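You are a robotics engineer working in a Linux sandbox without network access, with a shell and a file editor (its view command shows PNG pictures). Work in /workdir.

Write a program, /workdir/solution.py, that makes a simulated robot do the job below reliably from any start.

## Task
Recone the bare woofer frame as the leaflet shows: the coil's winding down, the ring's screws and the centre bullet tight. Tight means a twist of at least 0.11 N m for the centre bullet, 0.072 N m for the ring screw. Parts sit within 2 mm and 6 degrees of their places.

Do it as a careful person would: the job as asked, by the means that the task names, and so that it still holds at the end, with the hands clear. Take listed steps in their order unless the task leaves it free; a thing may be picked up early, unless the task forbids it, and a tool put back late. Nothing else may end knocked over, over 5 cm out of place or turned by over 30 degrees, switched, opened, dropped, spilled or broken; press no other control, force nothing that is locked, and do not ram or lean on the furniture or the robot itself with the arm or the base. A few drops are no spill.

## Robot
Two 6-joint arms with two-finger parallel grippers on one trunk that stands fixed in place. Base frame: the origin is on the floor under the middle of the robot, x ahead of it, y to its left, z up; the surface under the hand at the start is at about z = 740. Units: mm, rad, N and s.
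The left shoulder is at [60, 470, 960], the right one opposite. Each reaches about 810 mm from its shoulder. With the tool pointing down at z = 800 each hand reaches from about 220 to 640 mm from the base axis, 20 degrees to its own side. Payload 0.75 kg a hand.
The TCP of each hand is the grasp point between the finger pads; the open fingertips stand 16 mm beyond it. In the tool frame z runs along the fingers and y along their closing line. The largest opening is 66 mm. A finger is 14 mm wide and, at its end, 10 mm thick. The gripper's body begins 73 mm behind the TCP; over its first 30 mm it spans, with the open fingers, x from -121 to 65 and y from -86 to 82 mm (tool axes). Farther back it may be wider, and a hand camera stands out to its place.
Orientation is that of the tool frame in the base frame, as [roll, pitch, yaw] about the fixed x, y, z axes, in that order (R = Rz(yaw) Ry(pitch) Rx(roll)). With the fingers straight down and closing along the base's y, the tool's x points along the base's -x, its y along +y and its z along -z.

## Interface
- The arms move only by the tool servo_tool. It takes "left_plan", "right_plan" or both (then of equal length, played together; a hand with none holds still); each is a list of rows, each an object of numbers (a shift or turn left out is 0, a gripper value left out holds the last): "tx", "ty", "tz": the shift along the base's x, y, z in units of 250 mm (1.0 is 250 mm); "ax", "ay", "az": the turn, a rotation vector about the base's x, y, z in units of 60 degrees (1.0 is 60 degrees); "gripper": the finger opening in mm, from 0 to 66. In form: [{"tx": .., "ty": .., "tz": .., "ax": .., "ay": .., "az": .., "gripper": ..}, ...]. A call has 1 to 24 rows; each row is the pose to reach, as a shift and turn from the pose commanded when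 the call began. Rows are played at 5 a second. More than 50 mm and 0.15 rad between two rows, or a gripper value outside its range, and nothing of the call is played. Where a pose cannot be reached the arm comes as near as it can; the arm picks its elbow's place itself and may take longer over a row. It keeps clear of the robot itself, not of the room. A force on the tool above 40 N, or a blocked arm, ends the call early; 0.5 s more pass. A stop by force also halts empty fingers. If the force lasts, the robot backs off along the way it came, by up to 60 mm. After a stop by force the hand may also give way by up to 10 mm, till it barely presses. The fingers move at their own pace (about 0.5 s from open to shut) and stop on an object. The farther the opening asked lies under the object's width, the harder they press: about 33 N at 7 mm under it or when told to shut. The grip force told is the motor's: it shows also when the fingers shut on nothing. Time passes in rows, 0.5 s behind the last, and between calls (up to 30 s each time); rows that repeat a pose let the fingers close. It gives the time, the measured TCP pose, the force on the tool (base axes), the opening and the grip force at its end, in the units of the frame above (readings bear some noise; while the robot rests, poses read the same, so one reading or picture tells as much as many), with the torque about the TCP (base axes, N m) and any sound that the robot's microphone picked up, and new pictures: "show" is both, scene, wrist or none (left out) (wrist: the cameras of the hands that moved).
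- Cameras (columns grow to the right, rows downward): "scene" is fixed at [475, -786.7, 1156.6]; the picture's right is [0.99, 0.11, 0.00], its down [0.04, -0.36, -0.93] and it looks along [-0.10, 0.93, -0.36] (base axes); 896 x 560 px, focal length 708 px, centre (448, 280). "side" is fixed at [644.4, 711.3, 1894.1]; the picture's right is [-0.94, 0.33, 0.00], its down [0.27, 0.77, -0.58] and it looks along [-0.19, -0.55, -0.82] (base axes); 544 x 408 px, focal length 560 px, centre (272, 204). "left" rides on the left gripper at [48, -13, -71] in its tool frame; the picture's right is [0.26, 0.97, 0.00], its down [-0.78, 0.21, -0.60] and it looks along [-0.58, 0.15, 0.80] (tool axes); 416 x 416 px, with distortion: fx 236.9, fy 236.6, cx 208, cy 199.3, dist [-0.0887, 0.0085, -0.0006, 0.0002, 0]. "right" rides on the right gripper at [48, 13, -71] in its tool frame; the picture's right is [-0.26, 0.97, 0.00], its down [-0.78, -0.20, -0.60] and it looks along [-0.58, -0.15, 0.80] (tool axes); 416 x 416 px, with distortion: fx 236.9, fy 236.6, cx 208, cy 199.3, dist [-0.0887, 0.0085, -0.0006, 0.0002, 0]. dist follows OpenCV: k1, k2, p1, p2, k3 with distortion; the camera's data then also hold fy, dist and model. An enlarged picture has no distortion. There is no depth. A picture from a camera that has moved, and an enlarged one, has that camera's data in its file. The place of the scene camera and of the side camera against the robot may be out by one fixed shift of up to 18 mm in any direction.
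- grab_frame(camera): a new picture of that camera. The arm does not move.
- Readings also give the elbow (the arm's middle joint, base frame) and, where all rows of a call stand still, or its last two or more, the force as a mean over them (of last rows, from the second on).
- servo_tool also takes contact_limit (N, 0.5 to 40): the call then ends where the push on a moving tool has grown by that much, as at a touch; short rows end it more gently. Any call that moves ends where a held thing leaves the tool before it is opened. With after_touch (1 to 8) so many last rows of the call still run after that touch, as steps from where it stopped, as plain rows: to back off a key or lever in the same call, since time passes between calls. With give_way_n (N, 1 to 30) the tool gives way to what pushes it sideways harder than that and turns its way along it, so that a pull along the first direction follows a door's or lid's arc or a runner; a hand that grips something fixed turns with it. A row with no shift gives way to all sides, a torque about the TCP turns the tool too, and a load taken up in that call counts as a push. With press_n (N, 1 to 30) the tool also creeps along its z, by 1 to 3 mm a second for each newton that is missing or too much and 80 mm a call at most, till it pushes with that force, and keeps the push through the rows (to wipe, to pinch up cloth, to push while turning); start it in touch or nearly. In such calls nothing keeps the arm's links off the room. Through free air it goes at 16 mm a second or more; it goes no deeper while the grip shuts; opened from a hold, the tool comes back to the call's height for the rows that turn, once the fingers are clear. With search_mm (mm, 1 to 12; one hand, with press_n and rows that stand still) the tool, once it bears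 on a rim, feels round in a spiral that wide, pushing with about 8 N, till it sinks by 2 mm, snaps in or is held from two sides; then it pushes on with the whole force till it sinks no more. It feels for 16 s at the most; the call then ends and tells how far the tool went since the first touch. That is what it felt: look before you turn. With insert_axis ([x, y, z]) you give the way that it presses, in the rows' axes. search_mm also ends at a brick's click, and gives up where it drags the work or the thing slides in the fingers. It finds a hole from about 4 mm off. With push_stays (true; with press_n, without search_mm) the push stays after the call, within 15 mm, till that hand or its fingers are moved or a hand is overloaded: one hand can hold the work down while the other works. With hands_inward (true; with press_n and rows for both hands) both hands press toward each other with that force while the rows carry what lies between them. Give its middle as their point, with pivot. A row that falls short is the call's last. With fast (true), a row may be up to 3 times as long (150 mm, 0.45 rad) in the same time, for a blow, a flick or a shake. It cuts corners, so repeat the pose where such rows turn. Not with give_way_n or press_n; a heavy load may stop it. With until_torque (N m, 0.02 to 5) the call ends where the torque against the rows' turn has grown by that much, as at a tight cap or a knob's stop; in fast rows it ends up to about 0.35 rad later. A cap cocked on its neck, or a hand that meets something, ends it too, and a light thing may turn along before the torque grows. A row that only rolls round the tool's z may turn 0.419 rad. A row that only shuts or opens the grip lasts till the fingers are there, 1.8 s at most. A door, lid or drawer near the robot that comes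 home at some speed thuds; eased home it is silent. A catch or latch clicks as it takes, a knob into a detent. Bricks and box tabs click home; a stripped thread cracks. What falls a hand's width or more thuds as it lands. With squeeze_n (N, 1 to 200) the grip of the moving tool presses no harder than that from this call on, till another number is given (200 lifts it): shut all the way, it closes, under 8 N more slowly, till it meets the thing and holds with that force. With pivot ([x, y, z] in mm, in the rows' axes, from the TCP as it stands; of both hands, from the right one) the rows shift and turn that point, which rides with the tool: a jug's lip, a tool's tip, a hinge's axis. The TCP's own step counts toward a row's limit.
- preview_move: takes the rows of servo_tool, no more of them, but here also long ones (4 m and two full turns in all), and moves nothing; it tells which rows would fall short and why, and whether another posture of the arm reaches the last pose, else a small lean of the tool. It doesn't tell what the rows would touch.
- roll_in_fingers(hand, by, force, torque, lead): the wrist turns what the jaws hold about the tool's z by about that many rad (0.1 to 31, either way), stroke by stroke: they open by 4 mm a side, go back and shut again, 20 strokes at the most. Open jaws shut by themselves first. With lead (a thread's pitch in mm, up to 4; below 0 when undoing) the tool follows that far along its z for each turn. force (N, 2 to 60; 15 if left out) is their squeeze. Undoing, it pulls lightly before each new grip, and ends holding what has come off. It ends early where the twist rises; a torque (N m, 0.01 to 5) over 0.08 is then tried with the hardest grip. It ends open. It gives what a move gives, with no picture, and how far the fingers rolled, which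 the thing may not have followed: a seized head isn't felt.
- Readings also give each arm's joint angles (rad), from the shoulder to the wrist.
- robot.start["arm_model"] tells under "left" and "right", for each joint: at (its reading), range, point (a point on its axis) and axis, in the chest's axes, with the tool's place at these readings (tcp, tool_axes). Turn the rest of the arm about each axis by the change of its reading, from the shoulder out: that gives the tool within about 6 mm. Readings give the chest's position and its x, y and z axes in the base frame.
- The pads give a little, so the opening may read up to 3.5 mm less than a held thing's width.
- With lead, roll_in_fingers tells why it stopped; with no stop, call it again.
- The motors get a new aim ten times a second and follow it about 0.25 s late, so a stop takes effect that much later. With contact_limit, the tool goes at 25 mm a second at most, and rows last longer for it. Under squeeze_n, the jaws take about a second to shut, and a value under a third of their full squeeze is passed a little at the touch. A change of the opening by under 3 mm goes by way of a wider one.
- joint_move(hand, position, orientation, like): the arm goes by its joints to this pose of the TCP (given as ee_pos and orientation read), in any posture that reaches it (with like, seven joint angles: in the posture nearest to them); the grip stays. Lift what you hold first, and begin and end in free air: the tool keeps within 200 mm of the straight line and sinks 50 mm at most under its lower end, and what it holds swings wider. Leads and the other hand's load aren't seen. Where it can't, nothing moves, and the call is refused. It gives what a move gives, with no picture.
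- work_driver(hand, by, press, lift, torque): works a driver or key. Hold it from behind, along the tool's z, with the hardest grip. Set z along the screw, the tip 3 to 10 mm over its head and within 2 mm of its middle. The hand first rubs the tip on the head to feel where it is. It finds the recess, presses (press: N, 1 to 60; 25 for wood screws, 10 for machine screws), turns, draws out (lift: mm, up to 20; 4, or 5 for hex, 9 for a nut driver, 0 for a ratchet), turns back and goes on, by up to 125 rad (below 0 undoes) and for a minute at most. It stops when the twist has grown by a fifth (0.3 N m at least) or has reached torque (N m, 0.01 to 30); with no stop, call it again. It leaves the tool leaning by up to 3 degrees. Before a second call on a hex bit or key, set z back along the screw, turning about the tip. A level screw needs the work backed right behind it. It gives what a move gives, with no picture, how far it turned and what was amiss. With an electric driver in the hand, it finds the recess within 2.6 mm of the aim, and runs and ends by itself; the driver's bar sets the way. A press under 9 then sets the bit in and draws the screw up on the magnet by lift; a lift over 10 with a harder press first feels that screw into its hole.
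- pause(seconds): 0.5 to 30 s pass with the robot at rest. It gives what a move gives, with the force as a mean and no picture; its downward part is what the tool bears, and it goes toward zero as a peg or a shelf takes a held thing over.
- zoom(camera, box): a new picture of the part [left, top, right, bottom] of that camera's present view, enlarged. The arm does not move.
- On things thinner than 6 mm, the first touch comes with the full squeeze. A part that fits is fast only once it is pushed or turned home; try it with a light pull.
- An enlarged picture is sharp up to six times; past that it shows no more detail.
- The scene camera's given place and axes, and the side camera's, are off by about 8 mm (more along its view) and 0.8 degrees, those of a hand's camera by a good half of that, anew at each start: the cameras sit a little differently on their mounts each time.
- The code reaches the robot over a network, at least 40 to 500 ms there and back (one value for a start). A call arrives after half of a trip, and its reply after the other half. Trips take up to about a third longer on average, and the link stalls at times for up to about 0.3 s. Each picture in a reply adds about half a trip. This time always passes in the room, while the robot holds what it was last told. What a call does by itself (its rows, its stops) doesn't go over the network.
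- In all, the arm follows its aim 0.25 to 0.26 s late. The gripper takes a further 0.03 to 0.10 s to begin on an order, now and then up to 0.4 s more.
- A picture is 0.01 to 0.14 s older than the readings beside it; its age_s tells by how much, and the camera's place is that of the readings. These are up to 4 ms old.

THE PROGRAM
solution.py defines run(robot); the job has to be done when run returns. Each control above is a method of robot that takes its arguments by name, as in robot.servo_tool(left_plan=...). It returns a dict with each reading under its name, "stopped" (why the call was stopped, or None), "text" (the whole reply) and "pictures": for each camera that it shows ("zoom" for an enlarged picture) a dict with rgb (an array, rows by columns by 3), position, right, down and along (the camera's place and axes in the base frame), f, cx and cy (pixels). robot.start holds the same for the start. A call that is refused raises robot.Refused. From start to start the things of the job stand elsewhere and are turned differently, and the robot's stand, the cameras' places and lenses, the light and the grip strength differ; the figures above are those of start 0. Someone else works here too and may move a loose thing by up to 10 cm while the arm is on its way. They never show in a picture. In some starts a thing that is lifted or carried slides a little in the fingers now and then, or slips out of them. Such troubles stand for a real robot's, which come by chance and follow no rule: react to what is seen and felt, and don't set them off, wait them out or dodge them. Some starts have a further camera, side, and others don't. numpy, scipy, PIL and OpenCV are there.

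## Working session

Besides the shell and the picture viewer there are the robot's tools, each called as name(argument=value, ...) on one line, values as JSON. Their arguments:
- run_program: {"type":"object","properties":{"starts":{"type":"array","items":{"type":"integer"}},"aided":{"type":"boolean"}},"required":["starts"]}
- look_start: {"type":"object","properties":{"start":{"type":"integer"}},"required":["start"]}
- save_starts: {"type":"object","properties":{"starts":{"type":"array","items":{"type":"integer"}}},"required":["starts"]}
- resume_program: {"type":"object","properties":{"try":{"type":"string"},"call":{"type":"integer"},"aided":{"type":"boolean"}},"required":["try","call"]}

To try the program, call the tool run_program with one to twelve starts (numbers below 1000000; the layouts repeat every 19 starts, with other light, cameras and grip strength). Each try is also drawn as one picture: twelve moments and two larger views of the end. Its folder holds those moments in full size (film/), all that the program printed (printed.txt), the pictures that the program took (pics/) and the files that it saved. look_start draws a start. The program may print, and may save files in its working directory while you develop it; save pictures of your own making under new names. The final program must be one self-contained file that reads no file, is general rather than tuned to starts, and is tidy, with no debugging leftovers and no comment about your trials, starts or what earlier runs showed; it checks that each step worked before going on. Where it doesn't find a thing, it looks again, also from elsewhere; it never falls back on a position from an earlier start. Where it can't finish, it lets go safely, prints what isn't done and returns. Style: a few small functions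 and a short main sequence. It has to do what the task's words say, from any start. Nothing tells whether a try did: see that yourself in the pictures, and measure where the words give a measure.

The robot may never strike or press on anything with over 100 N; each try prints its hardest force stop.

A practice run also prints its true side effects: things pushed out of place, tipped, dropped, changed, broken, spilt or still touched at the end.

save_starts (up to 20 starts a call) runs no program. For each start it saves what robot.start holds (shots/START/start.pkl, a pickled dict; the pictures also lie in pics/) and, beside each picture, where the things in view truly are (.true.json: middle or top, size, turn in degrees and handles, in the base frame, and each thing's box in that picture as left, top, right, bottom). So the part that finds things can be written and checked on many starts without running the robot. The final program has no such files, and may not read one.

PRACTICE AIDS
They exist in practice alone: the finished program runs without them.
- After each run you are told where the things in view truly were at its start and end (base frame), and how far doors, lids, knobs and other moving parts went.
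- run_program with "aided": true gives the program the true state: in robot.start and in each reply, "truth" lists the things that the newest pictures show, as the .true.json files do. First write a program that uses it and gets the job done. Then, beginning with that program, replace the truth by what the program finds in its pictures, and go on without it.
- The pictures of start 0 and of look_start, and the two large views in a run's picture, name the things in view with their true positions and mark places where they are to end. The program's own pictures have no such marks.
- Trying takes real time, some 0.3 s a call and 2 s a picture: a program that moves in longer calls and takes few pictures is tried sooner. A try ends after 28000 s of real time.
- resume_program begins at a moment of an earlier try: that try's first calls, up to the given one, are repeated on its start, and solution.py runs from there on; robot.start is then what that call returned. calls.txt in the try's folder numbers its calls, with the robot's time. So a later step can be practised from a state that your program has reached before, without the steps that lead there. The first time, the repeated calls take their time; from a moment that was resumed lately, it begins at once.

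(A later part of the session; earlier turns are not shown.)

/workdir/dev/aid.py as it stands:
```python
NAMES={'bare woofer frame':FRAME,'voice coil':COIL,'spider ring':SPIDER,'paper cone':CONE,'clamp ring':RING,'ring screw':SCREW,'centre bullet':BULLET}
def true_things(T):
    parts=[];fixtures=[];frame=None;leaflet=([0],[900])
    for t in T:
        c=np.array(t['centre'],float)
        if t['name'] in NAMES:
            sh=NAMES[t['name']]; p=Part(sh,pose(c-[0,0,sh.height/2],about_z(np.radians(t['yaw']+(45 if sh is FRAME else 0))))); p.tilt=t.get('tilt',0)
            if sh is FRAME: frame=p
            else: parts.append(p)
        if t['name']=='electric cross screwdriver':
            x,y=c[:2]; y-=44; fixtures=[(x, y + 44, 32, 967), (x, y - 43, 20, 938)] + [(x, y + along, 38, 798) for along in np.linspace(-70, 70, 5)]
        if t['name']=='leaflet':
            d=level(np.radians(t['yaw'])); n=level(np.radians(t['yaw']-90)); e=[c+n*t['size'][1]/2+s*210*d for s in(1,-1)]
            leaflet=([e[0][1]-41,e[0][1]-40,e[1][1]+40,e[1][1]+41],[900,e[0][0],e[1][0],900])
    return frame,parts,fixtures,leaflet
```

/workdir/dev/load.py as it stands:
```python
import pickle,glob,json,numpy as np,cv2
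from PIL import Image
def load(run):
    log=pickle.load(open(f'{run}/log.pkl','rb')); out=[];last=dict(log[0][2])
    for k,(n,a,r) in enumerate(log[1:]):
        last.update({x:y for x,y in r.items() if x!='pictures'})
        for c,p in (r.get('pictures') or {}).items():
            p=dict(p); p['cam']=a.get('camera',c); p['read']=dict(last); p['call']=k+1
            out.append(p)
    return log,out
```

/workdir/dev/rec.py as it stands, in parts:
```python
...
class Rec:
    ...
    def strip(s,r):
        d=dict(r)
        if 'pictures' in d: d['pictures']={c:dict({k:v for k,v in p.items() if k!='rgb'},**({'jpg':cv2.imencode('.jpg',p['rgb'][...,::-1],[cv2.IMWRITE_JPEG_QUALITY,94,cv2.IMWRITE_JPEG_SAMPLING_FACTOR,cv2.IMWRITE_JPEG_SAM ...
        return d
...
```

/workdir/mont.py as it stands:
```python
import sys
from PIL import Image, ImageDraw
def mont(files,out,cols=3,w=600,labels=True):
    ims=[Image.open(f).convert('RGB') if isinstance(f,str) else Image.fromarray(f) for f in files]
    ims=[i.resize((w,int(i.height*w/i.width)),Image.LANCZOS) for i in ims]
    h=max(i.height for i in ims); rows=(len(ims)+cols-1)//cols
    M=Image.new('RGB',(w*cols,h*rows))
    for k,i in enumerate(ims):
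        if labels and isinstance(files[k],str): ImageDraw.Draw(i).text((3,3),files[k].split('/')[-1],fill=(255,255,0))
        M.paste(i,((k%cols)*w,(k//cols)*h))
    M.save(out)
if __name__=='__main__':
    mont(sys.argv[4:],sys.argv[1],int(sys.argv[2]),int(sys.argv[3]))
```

```bash
cd /workdir && cat > dev/sk.py <<'E'
import sys,re
for r in sys.argv[1:]:
    print('==',r); last=None; o=[]
    for l in open(f'/workdir/runs/{r}/out.txt'):
        l=l.strip()
        if l.startswith('roll') and 'until' in l:
            m=re.search(r'\[ *(-?[\d.]+) +(-?[\d.]+) +(-?[\d.]+) *\] \[.*\] ([\d.]+)',l); last=(float(m[3]),float(m[4]))
        if l.startswith('ST turned'):
            m=re.match(r"ST turned (-?[\d.]+) held (\w+) \[(.*)\] \[(.*)\]",l); T=re.findall(r"\[([-\d.]+), ([-\d.]+), ([-\d.]+)\] y(-?\d+) t(\d+)",m[3])
            s=f"{float(m[1]):.1f}{'H' if m[2]=='True' else ''} z{last[0]-800:.1f} o{last[1]}"
            if len(T)>1: s+=f" s{float(T[0][2])-800:.0f} a{m[4][:-2]}"+(f" t{T[0][4]}" if T[0][4]!='0' else '')
            if T: s+=f" F{float(T[-1][0]):.0f},{float(T[-1][1]):.0f},{T[-1][3]}"
            o.append(s)
        elif l.startswith('SCAN'): o.append('<'+l[5:]+'>')
        elif l.startswith(('< take_stance','TROUBLE','< TROUBLE','DRIVER','IGNORED','STOP','ST seated','< plan','REFUSED')):
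            if o: print('   ',' | '.join(o)); o=[]
            print(l[:200])
E
python3 dev/sk.py 029_start12 029_start8 029_start6; grep -A3 -B3 'DRIVER done' runs/029_start12/out.txt runs/029_start8/out.txt | cut -c1-420
```

```text
== 029_start12
< plan right [ 320. -279.  744.] tilt 0 span 290 place 0
ST seated ['[331.0, -43.0, 809.0] y-39 t0', '[331.0, -43.0, 776.0] y-84 t0']
< plan right [ 338. -280.  749.] tilt 0 span 344 place 0
ST seated ['[385.0, -84.0, 813.0] y-36 t0', '[331.0, -43.0, 776.0] y-83 t0']
< take_stance right z 814.4 sweep 3.6 span 515 tilt 1
    3.6 z14.5 o8.1 s12 a197 F332,-43,-83 | 3.6 z14.2 o7.8 s12 a351 F332,-43,-82 | 3.6 z14.3 o7.9 s11 a145 F332,-43,-82 | 3.6 z14.0 o7.7 s11 a301 F332,-43,-82 | 3.6 z13.7 o7.9 s10 a98 F332,-44,-82 | 3.6 z13.8 o7.8 s10 a254 F332,-44,-83 | 3.6 z13.6 o7.6 s9 a48 F332,-44,-83 | 3.6 z13.9 o7.7 s9 a201 F332,-44,-82 | 3.6 z14.3 o7.0 s8 a357 F332,-44,-82 | 3.6 z14.0 o7.5 s8 a150 F332,-44,-82 | 3.6 z14.5 o7.8 s8 a17 F332,-44,-82 | 3.6 z14.9 o7.4 s8 a17 F332,-44,-82 | 1.2H z14.4 o7.8 s8 a12 F332,-44,-82 | 2.0H z14.8 o7.2 s8 a12 F332,-44,-82 | 3.6 z15.2 o7.5 s8 a11 F332,-44,-82 | 1.4H z14.6 o7.1 s8 a12 F332,-44,-82 | 0.9H z13.6 o7.2 s8 a3 F333,-44,-82 | <0 0.04> | 1.4H z14.4 o7.5 s8 a2 F332,-44,-82 | <0 0.06> | 2.4 z15.1 o7.5 s8 a3 F333,-44,-82 | <0.9 0.04> | 2.2H z17.5 o0.1 s8 a2 F333,-44,-81 | <0.9 0.06>
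TROUBLE the fingers missed the screw
ST seated ['[389.0, -82.0, 808.0] y-78 t0', '[333.0, -43.0, 776.0] y-80 t0']
< plan right [496. -28. 749.] tilt 16 span 569 place 0
ST seated ['[389.0, -82.0, 808.0] y-78 t0', '[295.0, -99.0, 813.0] y149 t0', '[333.0, -43.0, 776.0] y-80 t0']
DRIVER up [ 507.01 -291.13 1014.87] [-15.1  -6.3 -13.3]
DRIVER aim [295.0, -99.0, 813.0] y149 t0 [297.0, -104.0, 831.0] [-0.01, 0.02, 1.0] [-2.  5.  1.] -80.0
DRIVER aim [295.0, -99.0, 813.0] y149 t0 [295.0, -98.0, 831.0] [-0.01, 0.01, 1.0] [ 0. -1. -2.] -80.0
DRIVER aim [295.0, -99.0, 813.0] y149 t0 [295.0, -100.0, 830.0] [-0.01, 0.02, 1.0] [ 0.  1. -3.] -80.0
DRIVER done [333.0, -127.0, 808.0] y156 t0 [397.0, -105.0, 776.0] y154 t0 2.0
DRIVER aim [375.0, -40.0, 808.0] y-68 t0 [396.0, -85.0, 826.0] [-0.03, 0.01, 1.0] [-21.  45.   1.] 154.0
DRIVER aim [375.0, -40.0, 808.0] y-68 t0 [385.0, -23.0, 829.0] [-0.09, -0.08, 0.99] [-10. -17.  -5.] 154.0
DRIVER aim [375.0, -40.0, 808.0] y-68 t0 [364.0, -55.0, 822.0] [-0.03, 0.0, 1.0] [11. 15.  0.] 154.0
DRIVER done [375.0, -41.0, 808.0] y-68 t0 [397.0, -105.0, 776.0] y154 t0 138.0
== 029_start8
< plan right [ 384. -320.  744.] tilt 0 span 313 place 0
ST seated ['[365.0, -76.0, 809.0] y-5 t0', '[365.0, -76.0, 776.0] y85 t0']
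< plan right [ 358. -208.  749.] tilt 0 span 398 place 0
ST seated ['[410.0, -127.0, 813.0] y-92 t0', '[366.0, -76.0, 776.0] y85 t0']
< take_stance right z 814.3 sweep 3.6 span 487 tilt 2
    3.6 z14.7 o7.8 s12 a337 F366,-76,86 | 3.6 z14.5 o8.1 s12 a136 F367,-76,86 | 3.6 z14.7 o8.4 s11 a291 F367,-76,86 | 3.6 z14.5 o8.0 s11 a87 F367,-76,86 | 3.6 z14.0 o7.8 s10 a240 F367,-76,87 | 3.6 z15.6 o8.0 s10 a35 F368,-75,88 | 3.6 z15.3 o7.2 s9 a189 F368,-75,88 | 3.6 z14.8 o8.0 s9 a338 F368,-75,88 | 3.6 z15.0 o7.5 s9 a150 F368,-75,88 | 3.6 z14.3 o7.8 s8 a305 F369,-75,89 | 3.6 z15.3 o7.3 s8 a165 F369,-75,89
TROUBLE the fingers missed the screw
    <0 0.04> | 2.4 z14.1 o7.6 s8 a149 F369,-75,90 | <0.9 0.04>
TROUBLE the fingers missed the screw
< TROUBLE check_seated the screw does not sit in its place
IGNORED the screw does not sit in its place
ST seated ['[420.0, -121.0, 808.0] y-119 t0', '[370.0, -75.0, 776.0] y92 t0']
< plan right [ 425. -426.  749.] tilt 0 span 370 place 0
< TROUBLE check_seated the screw does not sit in its place
IGNORED the screw does not sit in its place
ST seated ['[317.0, -123.0, 816.0] y2 t73', '[420.0, -121.0, 808.0] y-119 t0', '[370.0, -75.0, 776.0] y92 t0']
DRIVER up [ 555.65 -347.79 1020.33] [-31.2  -7.2 -15.5]
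DRIVER aim [317.0, -123.0, 816.0] y2 t73 [321.0, -124.0, 838.0] [-0.02, 0.02, 1.0] [-4.  1. -3.] 92.0
DRIVER aim [317.0, -123.0, 816.0] y2 t73 [316.0, -126.0, 834.0] [-0.01, 0.03, 1.0] [ 1.  3. -2.] 92.0
DRIVER aim [317.0, -123.0, 816.0] y2 t73 [320.0, -120.0, 831.0] [-0.03, 0.01, 1.0] [-3. -3. -1.] 92.0
DRIVER done [315.0, -125.0, 815.0] y10 t69 [370.0, -75.0, 776.0] y92 t0 278.0
DRIVER aim [420.0, -121.0, 808.0] y-119 t0 [414.0, -129.0, 831.0] [-0.01, 0.02, 1.0] [ 6.  8. -4.] 92.0
DRIVER aim [420.0, -121.0, 808.0] y-119 t0 [424.0, -116.0, 828.0] [-0.04, -0.01, 1.0] [-4. -5. -4.] 92.0
DRIVER aim [420.0, -121.0, 808.0] y-119 t0 [415.0, -125.0, 822.0] [-0.01, 0.01, 1.0] [5. 4. 0.] 92.0
DRIVER done [420.0, -121.0, 808.0] y-119 t0 [370.0, -75.0, 776.0] y92 t0 149.0
== 029_start6
< plan right [ 369. -306.  744.] tilt 0 span 351 place 0
ST seated ['[414.0, -112.0, 809.0] y-47 t0', '[415.0, -112.0, 776.0] y-92 t0']
< plan right [ 608. -138.  749.] tilt 24 span 556 place 0
ST seated ['[461.0, -162.0, 813.0] y0 t0', '[415.0, -112.0, 776.0] y-92 t0']
< take_stance right z 814.8 sweep 3.6 span 504 tilt 2
    3.6 z16.6 o8.0 s12 a249 F415,-112,-92 | 3.6 z13.9 o8.1 s12 a45 F415,-113,-92 | 3.6 z14.2 o7.5 s11 a194 F415,-113,-92 | 3.6 z14.6 o7.8 s11 a349 F415,-113,-92 | 3.6 z14.8 o8.0 s10 a142 F415,-113,-92 | 3.6 z14.4 o8.1 s10 a296 F415,-113,-91 | 3.6 z15.3 o7.4 s9 a89 F416,-113,-90 | 3.6 z14.6 o7.3 s9 a240 F416,-113,-90 | 3.6 z15.2 o7.3 s9 a52 F416,-113,-90 | 3.6 z14.8 o7.6 s8 a207 F416,-114,-90
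TROUBLE the fingers missed the screw
    <0 0.04> | 2.4 z14.6 o7.4 s8 a71 F417,-114,-89 | <0.9 0.04>
TROUBLE the fingers missed the screw
< TROUBLE check_seated the screw does not sit in its place
IGNORED the screw does not sit in its place
ST seated ['[468.0, -160.0, 808.0] y-3 t0', '[418.0, -114.0, 776.0] y-87 t0']
< plan right [281. -98. 749.] tilt 8 span 448 place 0
< TROUBLE insert the screw does not go down to its seat
TROUBLE the screw does not go down to its seat
< plan right [280. -95. 749.] tilt 8 span 450 place 0
< TROUBLE pick the screw is not where it was
TROUBLE the screw is not where it was
< plan right [280. -95. 749.] tilt 8 span 450 place 0
< TROUBLE pick the fingers missed the screw
TROUBLE the fingers missed the screw
< plan right [280. -96. 749.] tilt 8 span 449 place 0
< TROUBLE pick the screw is not where it was
TROUBLE the screw is not where it was
STOP the screw is not where it was
runs/029_start12/out.txt-DRIVER aim [295.0, -99.0, 813.0] y149 t0 [295.0, -100.0, 830.0] [-0.01, 0.02, 1.0] [ 0.  1. -3.] -80.0
runs/029_start12/out.txt-      h 424 2 [ 0. -1.  3.] -> [ 0.29 -0.45  0.21] 0.3 [  3. -14.   3.  -2.  -6.]
runs/029_start12/out.txt-    !! 426 ['turned: 0.0', 'stopped: the bit has left its recess']
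runs/029_start12/out.txt:DRIVER done [333.0, -127.0, 808.0] y156 t0 [397.0, -105.0, 776.0] y154 t0 2.0
runs/029_start12/out.txt-DRIVER aim [375.0, -40.0, 808.0] y-68 t0 [396.0, -85.0, 826.0] [-0.03, 0.01, 1.0] [-21.  45.   1.] 154.0
runs/029_start12/out.txt-      h 433 4 [ 21. -45.  -1.] -> [-1.34  0.58  0.48] 6.2 [ 0. -8. -1.  1. -3.]
runs/029_start12/out.txt-DRIVER aim [375.0, -40.0, 808.0] y-68 t0 [385.0, -23.0, 829.0] [-0.09, -0.08, 0.99] [-10. -17.  -5.] 154.0
--
runs/029_start12/out.txt-DRIVER aim [375.0, -40.0, 808.0] y-68 t0 [364.0, -55.0, 822.0] [-0.03, 0.0, 1.0] [11. 15.  0.] 154.0
runs/029_start12/out.txt-      h 445 4 [-11. -15.   0.] -> [ 0.38  0.12 -1.04] 5.3 [ 4. -9.  0. -1.  0.]
runs/029_start12/out.txt-    !! 449 ['turned: 0.0', 'stopped: the bit has left its recess']
runs/029_start12/out.txt:DRIVER done [375.0, -41.0, 808.0] y-68 t0 [397.0, -105.0, 776.0] y154 t0 138.0
runs/029_start12/out.txt-STATE end ['frame [397.0, -105.0, 776.0] y154 t0', 'ring [397.0, -105.0, 809.0] y-161 t0', 'bullet [518.0, 81.0, 777.0] y123 t0', 'screw [333.0, -127.0, 808.0] y156 t0', 'screw [375.0, -41.0, 808.0] y-68 t0']
runs/029_start12/out.txt-END t 846.6 w 1159
--
runs/029_start8/out.txt-DRIVER aim [317.0, -123.0, 816.0] y2 t73 [320.0, -120.0, 831.0] [-0.03, 0.01, 1.0] [-3. -3. -1.] 92.0
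runs/029_start8/out.txt-      h 449 4 [3. 3. 1.] -> [-0.93  0.25  0.52] 1.4 [ 1. -5. -6.  2.  4.]
runs/029_start8/out.txt-    !! 453 ['turned: 0.0', 'stopped: the bit has left its recess']
runs/029_start8/out.txt:DRIVER done [315.0, -125.0, 815.0] y10 t69 [370.0, -75.0, 776.0] y92 t0 278.0
runs/029_start8/out.txt-DRIVER aim [420.0, -121.0, 808.0] y-119 t0 [414.0, -129.0, 831.0] [-0.01, 0.02, 1.0] [ 6.  8. -4.] 92.0
runs/029_start8/out.txt-      h 460 3 [-6. -8.  4.] -> [-0.66 -0.44  0.49] 2.3 [ -2.   3. -14.   2.   5.]
runs/029_start8/out.txt-DRIVER aim [420.0, -121.0, 808.0] y-119 t0 [424.0, -116.0, 828.0] [-0.04, -0.01, 1.0] [-4. -5. -4.] 92.0
--
runs/029_start8/out.txt-DRIVER aim [420.0, -121.0, 808.0] y-119 t0 [415.0, -125.0, 822.0] [-0.01, 0.01, 1.0] [5. 4. 0.] 92.0
runs/029_start8/out.txt-      h 471 1 [-5. -4.  0.] -> [-0.65  0.06  0.15] 1.7 [ 2. -8.  2. -4. -6.]
runs/029_start8/out.txt-    !! 472 ['turned: 0.0', 'stopped: the bit has left its recess']
runs/029_start8/out.txt:DRIVER done [420.0, -121.0, 808.0] y-119 t0 [370.0, -75.0, 776.0] y92 t0 149.0
runs/029_start8/out.txt-STATE end ['frame [370.0, -75.0, 776.0] y92 t0', 'ring [370.0, -75.0, 809.0] y2 t0', 'bullet [573.0, -128.0, 777.0] y90 t0', 'screw [328.0, -141.0, 743.0] y-42 t80', 'screw [420.0, -121.0, 808.0] y-119 t0']
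runs/029_start8/out.txt-END t 850.3 w 1143
```

```bash
cd /workdir && python3 dev/sk.py 029_start1 029_start2 029_start4 029_start5 029_start7 029_start10
```

```text
== 029_start1
< plan right [ 387. -194.  744.] tilt 0 span 452 place 0
ST seated ['[360.0, 81.0, 809.0] y123 t0', '[359.0, 81.0, 776.0] y-102 t0']
< plan left [557. 217. 749.] tilt 0 span 562 place 0
ST seated ['[400.0, 21.0, 813.0] y167 t0', '[362.0, 78.0, 776.0] y-102 t0']
< take_stance left z 814.8 sweep 3.6 span 562 tilt 1
    3.6 z14.5 o7.8 s12 a62 F362,77,-102 | 3.6 z14.5 o8.0 s12 a218 F362,77,-102 | 3.6 z15.0 o7.6 s11 a16 F362,77,-102 | 3.6 z14.2 o7.8 s11 a171 F362,77,-101 | 3.6 z14.4 o7.5 s11 a326 F362,77,-102 | 3.6 z15.8 o7.3 s10 a120 F362,77,-102 | 3.6 z13.6 o8.0 s9 a277 F363,77,-101 | 3.6 z16.1 o7.6 s9 a65 F362,77,-102 | 3.6 z13.9 o7.8 s8 a219 F363,76,-101 | 3.6 z14.8 o7.6 s8 a11 F362,76,-102 | 3.6 z14.3 o7.5 s8 a238 F363,75,-101 | 3.6 z15.6 o7.3 s8 a238 F363,75,-101 | 1.3H z14.4 o7.5 s8 a234 F363,75,-101 | 3.6 z15.3 o7.4 s8 a234 F364,74,-101 | 3.6 z15.0 o7.4 s8 a233 F364,74,-101 | 3.6 z15.4 o7.4 s8 a233 F364,72,-101 | 3.6 z14.1 o7.4 s8 a233 F365,71,-101 | 3.6 z14.5 o7.1 s8 a233 F365,71,-101 | 3.6 z15.1 o7.5 s8 a232 F365,71,-100
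TROUBLE the screw does not get tight
    <0 0.04> | 0.0H z17.3 o0.0 s8 a232 F367,68,-100 | <0 0.06>
TROUBLE the fingers missed the screw
< TROUBLE check_seated the screw does not sit in its place
IGNORED the screw does not sit in its place
ST seated ['[409.0, 11.0, 808.0] y134 t0', '[369.0, 66.0, 776.0] y-99 t0']
< plan right [378. -83. 749.] tilt 8 span 475 place 0
ST seated ['[315.0, 26.0, 813.0] y17 t0', '[410.0, 12.0, 808.0] y134 t0', '[370.0, 66.0, 776.0] y-99 t0']
< take_stance left z 815.0 sweep 3.6 span 506 tilt 3
    3.6 z15.6 o7.8 s12 a273 F370,66,-98 | 3.6 z15.7 o8.2 s12 a69 F370,66,-98 | 3.6 z15.0 o7.8 s11 a224 F369,65,-98 | 3.6 z14.9 o8.0 s11 a14 F369,65,-98 | 3.6 z14.6 o8.0 s10 a171 F369,65,-98 | 3.6 z14.7 o8.0 s10 a326 F369,65,-98 | 3.6 z15.6 o7.6 s9 a122 F369,65,-97 | 3.6 z15.3 o7.5 s9 a272 F369,64,-97
TROUBLE the fingers missed the screw
ST seated ['[312.0, 25.0, 809.0] y173 t0', '[407.0, 9.0, 808.0] y133 t0', '[367.0, 65.0, 776.0] y-100 t0']
< plan left [491. 102. 749.] tilt 8 span 544 place 0
ST seated ['[312.0, 26.0, 809.0] y172 t0', '[407.0, 9.0, 808.0] y132 t0', '[424.0, 103.0, 813.0] y147 t0', '[368.0, 65.0, 776.0] y-100 t0']
== 029_start2
< plan right [ 392. -111.  744.] tilt 24 span 384 place 0
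ST seated ['[371.0, 114.0, 809.0] y-42 t0', '[371.0, 114.0, 776.0] y-177 t0']
< plan left [470. 217. 749.] tilt 0 span 482 place 0
ST seated ['[422.0, 69.0, 813.0] y28 t0', '[371.0, 114.0, 776.0] y-177 t0']
< take_stance left z 815.0 sweep 3.6 span 531 tilt 3
    3.6 z14.2 o7.7 s12 a2 F372,114,-177 | 3.6 z15.3 o8.0 s12 a158 F372,113,-177 | 3.6 z15.6 o7.8 s11 a313 F372,113,-177 | 3.6 z14.8 o7.8 s11 a104 F373,113,-177 | 3.6 z15.0 o7.7 s10 a257 F373,113,-176 | 3.6 z15.3 o8.0 s10 a51 F373,113,-176 | 3.6 z15.9 o8.0 s9 a205 F374,112,-176 | 3.6 z14.6 o7.5 s9 a2 F374,112,-176 | 3.6 z15.5 o7.6 s8 a153 F374,112,-176 | 3.6 z15.2 o7.2 s8 a324 F375,111,-176 | 3.6 z15.5 o7.3 s8 a196 F376,110,-176 | 3.1H z18.0 o0.0 s8 a206 F376,110,-176 | 3.6 z14.7 o7.2 s8 a183 F379,109,-177 | 3.6 z15.4 o7.3 s8 a183 F380,109,-177
TROUBLE the fingers missed the screw
    <0 0.04>
TROUBLE the fingers missed the screw
< TROUBLE check_seated the screw does not sit in its place
IGNORED the screw does not sit in its place
ST seated ['[432.0, 61.0, 808.0] y7 t0', '[381.0, 107.0, 776.0] y-177 t0']
< plan left [299. -59. 749.] tilt 0 span 580 place 0
ST seated ['[427.0, 157.0, 813.0] y-125 t0', '[432.0, 61.0, 808.0] y6 t0', '[382.0, 107.0, 776.0] y-177 t0']
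< take_stance left z 815.0 sweep 3.6 span 475 tilt 3
    3.6 z14.7 o7.9 s12 a202 F382,107,-177 | 3.6 z15.1 o7.9 s12 a357 F382,107,-177 | 2.8H z14.0 o7.8 s11 a150 F382,107,-178 | 3.6 z14.2 o7.7 s11 a305 F382,108,-178 | 3.6 z15.4 o7.8 s10 a104 F383,108,-179 | 3.6 z15.2 o7.7 s10 a259 F383,108,-179 | 3.6 z15.2 o7.7 s9 a54 F383,108,-179 | 3.6 z15.6 o7.6 s9 a206 F383,108,-179 | 3.6 z15.6 o7.3 s9 a10 F384,108,-180 | 3.6 z15.6 o7.3 s8 a155 F384,109,180 | 3.6 z14.7 o7.3 s8 a24 F385,109,179 | 3.6 z16.2 o7.2 s8 a24 F386,109,176 | 3.6 z15.5 o7.4 s8 a23 F386,110,177 | 3.6H z17.8 o0.0 s8 a24 F387,109,174
TROUBLE the fingers missed the screw
< TROUBLE check_seated the screw does not sit in its place
IGNORED the screw does not sit in its place
ST seated ['[440.0, 153.0, 808.0] y-161 t0', '[430.0, 57.0, 808.0] y-2 t0', '[387.0, 110.0, 776.0] y174 t0']
< plan right [485. -62. 749.] tilt 16 span 550 place 0
< TROUBLE check_seated the screw does not sit in its place
IGNORED the screw does not sit in its place
ST seated ['[440.0, 153.0, 808.0] y-161 t0', '[430.0, 57.0, 808.0] y-2 t0', '[338.0, 57.0, 816.0] y99 t72', '[387.0, 110.0, 776.0] y174 t0']
== 029_start4
< plan right [ 445. -181.  744.] tilt 0 span 503 place 0
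ST seated ['[413.0, 29.0, 809.0] y4 t0', '[413.0, 29.0, 776.0] y-86 t0']
< plan right [362. -84. 749.] tilt 16 span 436 place 0
ST seated ['[464.0, -14.0, 813.0] y18 t0', '[413.0, 30.0, 776.0] y-86 t0']
< take_stance right z 816.6 sweep 3.6 span 573 tilt 11
    3.6 z19.1 o7.5 s13 a253 t6 F413,30,-85 | 3.6 z18.7 o7.7 s12 a57 F413,30,-85 | 3.6 z15.6 o8.0 s12 a209 F413,30,-86 | 3.6 z16.4 o8.0 s11 a10 F413,30,-85 | 3.3H z20.6 o0.0 s11 a214 F414,31,-83 | 0.4H z20.1 o0.1 s11 a198 F416,30,-82 | <0 0.04> | 2.4 z17.7 o7.4 s11 a74 F416,29,-84 | <0.9 0.04>
TROUBLE the fingers missed the screw
< TROUBLE check_seated the screw does not sit in its place
IGNORED the screw does not sit in its place
ST seated ['[472.0, -10.0, 811.0] y5 t0', '[417.0, 30.0, 776.0] y-81 t0']
< plan right [474. -84. 749.] tilt 8 span 556 place 0
ST seated ['[379.0, -25.0, 813.0] y110 t0', '[474.0, -8.0, 811.0] y5 t0', '[418.0, 31.0, 776.0] y-80 t0']
< take_stance right z 813.8 sweep 3.6 span 549 tilt 1
    3.6 z13.7 o7.9 s13 a345 F418,30,-80 | 3.6 z13.1 o8.1 s12 a141 F418,30,-80 | 3.6 z13.4 o8.0 s11 a294 F418,30,-80 | 3.6 z13.8 o8.2 s11 a90 F418,30,-80 | 3.6 z13.8 o7.8 s10 a246 F417,30,-81 | 3.6 z14.0 o8.3 s10 a44 F418,30,-81 | 3.6 z13.5 o8.1 s10 a199 F417,30,-81 | 3.6 z13.2 o8.1 s9 a352 F416,29,-80 | 3.6 z13.8 o8.0 s9 a147 F416,29,-80 | 3.6 z12.9 o8.1 s8 a304 F416,29,-81 | 3.6 z13.5 o7.9 s8 a119 F417,29,-81 | 2.7H z14.5 o7.7 s8 a118 F416,29,-81 | 0.1H z12.6 o8.0 s8 a111 F416,29,-81
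ST seated ['[376.0, -25.0, 808.0] y30 t0', '[471.0, -11.0, 811.0] y4 t0', '[416.0, 29.0, 776.0] y-81 t0']
< plan left [425. 187. 749.] tilt 0 span 463 place 0
ST seated ['[458.0, 82.0, 813.0] y-90 t0', '[375.0, -26.0, 808.0] y29 t0', '[471.0, -14.0, 811.0] y3 t0', '[417.0, 28.0, 776.0] y-82 t0']
== 029_start5
< plan right [ 382. -214.  744.] tilt 0 span 434 place 0
ST seated ['[373.0, 54.0, 809.0] y-4 t0', '[373.0, 54.0, 776.0] y-94 t0']
< plan right [467. -47. 749.] tilt 16 span 530 place 0
ST seated ['[419.0, 3.0, 813.0] y168 t0', '[374.0, 54.0, 776.0] y-93 t0']
< take_stance left z 816.0 sweep 3.6 span 567 tilt 7
    3.6 z16.3 o8.0 s12 a52 F374,54,-92 | 3.6 z15.7 o7.8 s12 a206 F374,54,-93 | 3.6 z16.4 o7.7 s11 a2 F374,54,-93 | 3.6 z16.1 o7.6 s11 a156 F374,54,-93 | 3.6 z18.0 o7.5 s10 a326 F375,53,-93 | 3.6 z15.1 o7.8 s10 a121 F375,54,-93 | 3.6 z16.6 o7.3 s9 a272 F375,54,-93 | 3.5H z19.1 o0.1 s9 a63 F376,53,-93 | 3.6 z15.8 o7.3 s9 a236 F376,52,-94 | 2.6H z18.8 o0.1 s8 a179 F376,50,-92 | 3.6 z15.7 o7.6 s8 a326 F375,51,-92 | 0.7H z17.9 o0.1 s8 a317 F378,49,-93
TROUBLE the fingers missed the screw
    <0 0.04>
TROUBLE the fingers missed the screw
< TROUBLE check_seated the screw does not sit in its place
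IGNORED the screw does not sit in its place
ST seated ['[425.0, -4.0, 808.0] y-132 t0', '[380.0, 46.0, 776.0] y-93 t0']
< plan left [318. -53. 749.] tilt 8 span 563 place 0
ST seated ['[431.0, 90.0, 813.0] y-23 t0', '[425.0, -6.0, 808.0] y-133 t0', '[380.0, 46.0, 776.0] y-94 t0']
< take_stance left z 815.0 sweep 3.6 span 530 tilt 3
    3.6 z15.8 o7.6 s13 a234 F381,46,-95 | 3.6 z16.6 o7.7 s12 a25 F381,45,-95 | 3.6 z14.9 o8.0 s11 a180 F382,46,-95 | 3.6 z15.3 o7.5 s11 a333 F382,46,-96 | 3.6 z15.5 o8.2 s10 a128 F382,45,-96 | 3.6 z16.6 o7.3 s10 a283 F383,45,-98 | 3.6 z15.3 o7.9 s9 a79 F384,45,-98 | 3.6 z16.2 o7.5 s9 a245 F384,45,-98 | 3.6 z15.7 o7.6 s9 a39 F385,46,-99 | 3.6 z15.3 o7.3 s8 a195 F386,46,-100 | 3.6 z15.5 o7.4 s8 a54 F386,46,-101 | 1.3H z18.8 o0.0 s8 a45 F388,46,-103
TROUBLE the fingers missed the screw
< TROUBLE check_seated the screw does not sit in its place
IGNORED the screw does not sit in its place
ST seated ['[450.0, 80.0, 808.0] y-60 t0', '[424.0, -12.0, 808.0] y-144 t0', '[391.0, 47.0, 776.0] y-106 t0']
< plan left [562.  62. 749.] tilt 16 span 591 place 0
< TROUBLE check_seated the screw does not sit in its place
IGNORED the screw does not sit in its place
ST seated ['[450.0, 80.0, 808.0] y-60 t0', '[334.0, 8.0, 816.0] y17 t73', '[424.0, -12.0, 808.0] y-144 t0', '[391.0, 47.0, 776.0] y-105 t0']
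== 029_start7
< plan right [ 398. -326.  744.] tilt 0 span 316 place 0
ST seated ['[351.0, -47.0, 809.0] y-44 t0', '[351.0, -48.0, 776.0] y91 t0']
< plan right [ 356. -192.  749.] tilt 8 span 378 place 0
ST seated ['[399.0, 2.0, 813.0] y1 t0', '[351.0, -48.0, 776.0] y91 t0']
< take_stance right z 814.5 sweep 3.6 span 575 tilt 2
    3.6 z18.0 o7.7 s16 a67 t4 F353,-46,92 | 3.6 z13.7 o8.0 s12 a223 F353,-46,92 | 3.6 z13.1 o7.9 s12 a23 F354,-46,92 | 3.6 z14.3 o8.0 s11 a178 F354,-46,92 | 3.6 z13.7 o7.7 s11 a329 F355,-45,92 | 3.6 z13.4 o7.8 s10 a118 F356,-45,92 | 3.6 z14.5 o7.8 s10 a272 F356,-45,92 | 2.1H z13.5 o7.5 s9 a64 F357,-45,92 | 3.6 z15.0 o7.5 s9 a217 F357,-44,93 | 3.6 z15.4 o7.2 s9 a14 F358,-44,93 | 3.6 z15.0 o7.2 s8 a158 F359,-43,93 | 3.1H z18.7 o0.0 s8 a52 F362,-42,98
TROUBLE the fingers missed the screw
    <0 0.04>
TROUBLE the fingers missed the screw
< TROUBLE check_seated the screw does not sit in its place
IGNORED the screw does not sit in its place
ST seated ['[403.0, 12.0, 808.0] y150 t0', '[362.0, -42.0, 776.0] y98 t0']
< plan left [294. 114. 749.] tilt 32 span 461 place 0
ST seated ['[417.0, -83.0, 813.0] y-53 t0', '[404.0, 13.0, 808.0] y150 t0', '[363.0, -42.0, 776.0] y98 t0']
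< take_stance right z 815.0 sweep 3.6 span 519 tilt 3
    3.6 z16.4 o8.1 s15 a339 t6 F363,-41,99 | 3.6 z14.7 o8.0 s12 a114 F363,-41,99 | 3.6 z14.6 o7.9 s12 a272 F363,-41,99 | 3.6 z14.3 o8.1 s11 a68 F364,-41,99 | 3.6 z16.1 o7.6 s11 a224 F364,-41,99 | 3.6 z15.6 o7.6 s10 a13 F364,-41,100 | 3.6 z15.6 o7.6 s10 a177 F364,-41,100
TROUBLE the fingers missed the screw
< TROUBLE check_seated the screw does not sit in its place
IGNORED the screw does not sit in its place
ST seated ['[425.0, -74.0, 810.0] y-70 t0', '[401.0, 19.0, 808.0] y157 t0', '[366.0, -39.0, 776.0] y104 t0']
< plan left [383.  92. 749.] tilt 0 span 500 place 0
< TROUBLE check_seated the screw does not sit in its place
IGNORED the screw does not sit in its place
ST seated ['[425.0, -74.0, 810.0] y-70 t0', '[401.0, 19.0, 808.0] y157 t0', '[306.0, 3.0, 815.0] y6 t82', '[366.0, -39.0, 776.0] y104 t0']
== 029_start10
< plan left [315. 401. 760.] tilt 0 span 270 place 0
ST seated ['[377.0, 22.0, 772.0] y-19 t0', '[377.0, 22.0, 776.0] y-87 t0']
< plan left [516. 158. 777.] tilt 0 span 558 place 0
ST seated ['[378.0, 22.0, 807.0] y157 t0', '[377.0, 22.0, 776.0] y-87 t0']
< take_stance left z 817.0 sweep 3.6 span 550 tilt 1
    3.6 z15.3 o21.4 s9 a36 F377,22,-87 | 3.6 z16.2 o21.7 s7 a188 F377,23,-87 | 3.6 z16.6 o21.7 s6 a342 F377,23,-87 | 3.6 z16.5 o22.0 s5 a135 F377,23,-87 | 3.6 z16.2 o21.9 s5 a288 F377,24,-86 | 3.6 z16.7 o22.0 s4 a83 F378,23,-86 | 3.6 z17.1 o21.5 s4 a238 F377,23,-86 | 3.6H z16.1 o21.6 s3 a36 F377,23,-90 | 0.0H z14.9 o21.6 s3 a35 F375,24,-98
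ST seated ['[375.0, 24.0, 803.0] y-63 t0', '[375.0, 24.0, 776.0] y-98 t0']
< plan right [ 358. -157.  744.] tilt 0 span 490 place 0
< TROUBLE insert the ring does not go down to its seat
TROUBLE the ring does not go down to its seat
< plan right [ 361. -154.  744.] tilt 0 span 372 place 0
< TROUBLE pick the ring slipped out of the fingers
TROUBLE the ring slipped out of the fingers
< plan right [ 365. -157.  744.] tilt 0 span 371 place 0
< TROUBLE insert the ring does not go down to its seat
TROUBLE the ring does not go down to its seat
< plan right [ 366. -157.  744.] tilt 0 span 371 place 0
< TROUBLE pick the ring is no longer under the hand
TROUBLE the ring is no longer under the hand
STOP the ring is no longer under the hand
```

```bash
cd /workdir && cat dev/lib.py dev/jl.py dev/sh2.py; ls runs/029_start2 runs/029_start2/pics | head -20; du -sh runs/029_start2
```

```text
# offline use of the library
import sys,pickle,glob,json; sys.path.insert(0,'/workdir/dev'); sys.path.insert(0,'/workdir')
for f in sorted(glob.glob('/workdir/src/[a-y]_*.py'))+['/workdir/dev/aid.py']: exec(compile(open(f).read(),f,'exec'))
from load import load
from mont import mont
np.set_printoptions(precision=2,suppress=True,linewidth=200)
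SH={s.name:s for s in(FRAME,COIL,SPIDER,CONE,RING,SCREW,BULLET)}; SH['frame+']=RINGED_FRAME
class Fake:
    def __init__(s,log):
        s.start=dict(log[0][2]); s.start['pictures']={c:dict(p,rgb=np.zeros((416,416,3),np.uint8)) for c,p in s.start['pictures'].items()}
    def zoom(s,**k): return {'pictures':{'zoom':s.next}}
def truth(log,name): return [t for t in log[0][2]['truth'] if name in t['name']]
def draw(v,shape=None,at=None,k=2,edges=True):
    im=cv2.resize(v.rgb,None,fx=k,fy=k,interpolation=cv2.INTER_CUBIC); m=cv2.resize(np.isnan(v.colours[...,0]).astype(np.uint8),None,fx=k,fy=k)
    cv2.drawContours(im,cv2.findContours(m,0,1)[0],-1,(255,0,255),1)
    if shape is not None:
        P,_,_=shape.outline((inv(at)@v.camera())[:3,3])
        for u in v.pixels(placed(at,P)): cv2.circle(im,tuple(np.round((u+.5)*k-.5).astype(int).tolist()),1,(0,255,255),-1)
        if edges:
            for u in Edges(v,Part(shape,at),at,.5).found: cv2.circle(im,tuple(np.round((u+.5)*k-.5).astype(int).tolist()),1,(255,0,0),-1)
    return im
class Views(dict):
    def __missing__(s,c):
        p=s.P[c]; p['rgb']=cv2.imdecode(np.frombuffer(p['jpg'],np.uint8),1)[...,::-1].copy(); s.R.next=p; a=s.arms[p['cam']]; a.note(p['read']); v=View(a,[0]*4); v.call=c; v.opening=a.opening; v.read=p['read']; s[c]=v; return v
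from PIL import Image
def session(run):
    run=run if '/' in run else '/workdir/runs/'+run
    log,P=load(run); R=Fake(log); arms={n:Arm(R,n) for n in('left','right')}; err,F=pickle.load(open(run+'/cal.pkl','rb'))
    arms['left'].error,arms['right'].error=err
    V=Views(); V.R=R; V.arms=arms; V.P={p['call']:p for p in P if p['cam'] in arms and 'dist' not in p}
    try: tags=pickle.load(open(run+'/tags.pkl','rb'))
    except Exception: tags=[]
    return log,arms,F,V,tags
# jl.py run first last : joint-level listing of calls
exec(open('/workdir/dev/lib.py').read())
log,arms,F,V,tags=session(sys.argv[1])
for c in range(int(sys.argv[2]),int(sys.argv[3])+1):
    n,k,r=log[c]
    if n in('zoom','grab_frame'): continue
    a=arms['left' if 'left_plan' in k or k.get('hand')=='left' else 'right']; a.note(r); rows=k.get(a.name+'_plan',[{}]); last=np.array([rows[-1].get(x,0) for x in('tx','ty','tz','ax','ay','az')])*ROW_UNITS
    print(c,n[:5],a.name[0],len(rows),last[:3].round(1),last[5].round(2),'g',rows[-1].get('gripper'),'|',placed(a.tool(),[0,0,16]).round(1),'q',(a.q*1000).round().astype(int),'lag',(a.lag*1000).round().astype(int),'F',a.force.round().astype(int),'M',np.round(r[a.name+'_moment'],2),a.opening,'STOP'*bool(r['stopped']))
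# sh2.py run:call[,call] ... : montage of views with their last tagged outline
exec(open('/workdir/dev/lib.py').read())
ims=[]
for item in sys.argv[1:]:
    run,calls=item.split(':'); log,arms,F,V,tags=session(run)
    for c in map(int,calls.split(',')):
        T=[t for t in tags if t[1]==c] or [('- -',c,None)]; t,_,at=T[-1]
        im=draw(V[c],SH[t.split()[1]] if at is not None else None,at,1); cv2.putText(im,f'{run[9:]} {t} {c}',(3,14),0,.5,(255,255,0)); ims.append(im)
mont(ims,'v/a.png',min(4,len(ims)),416)
runs/029_start2:
cal.pkl
calls.txt
film
film.png
log.pkl
out.txt
pics
printed.txt
solution.py
tags.pkl

runs/029_start2/pics:
000_left.json
000_left.png
000_right.json
000_right.png
000_scene.json
000_scene.png
000_side.json
42M	runs/029_start2
```

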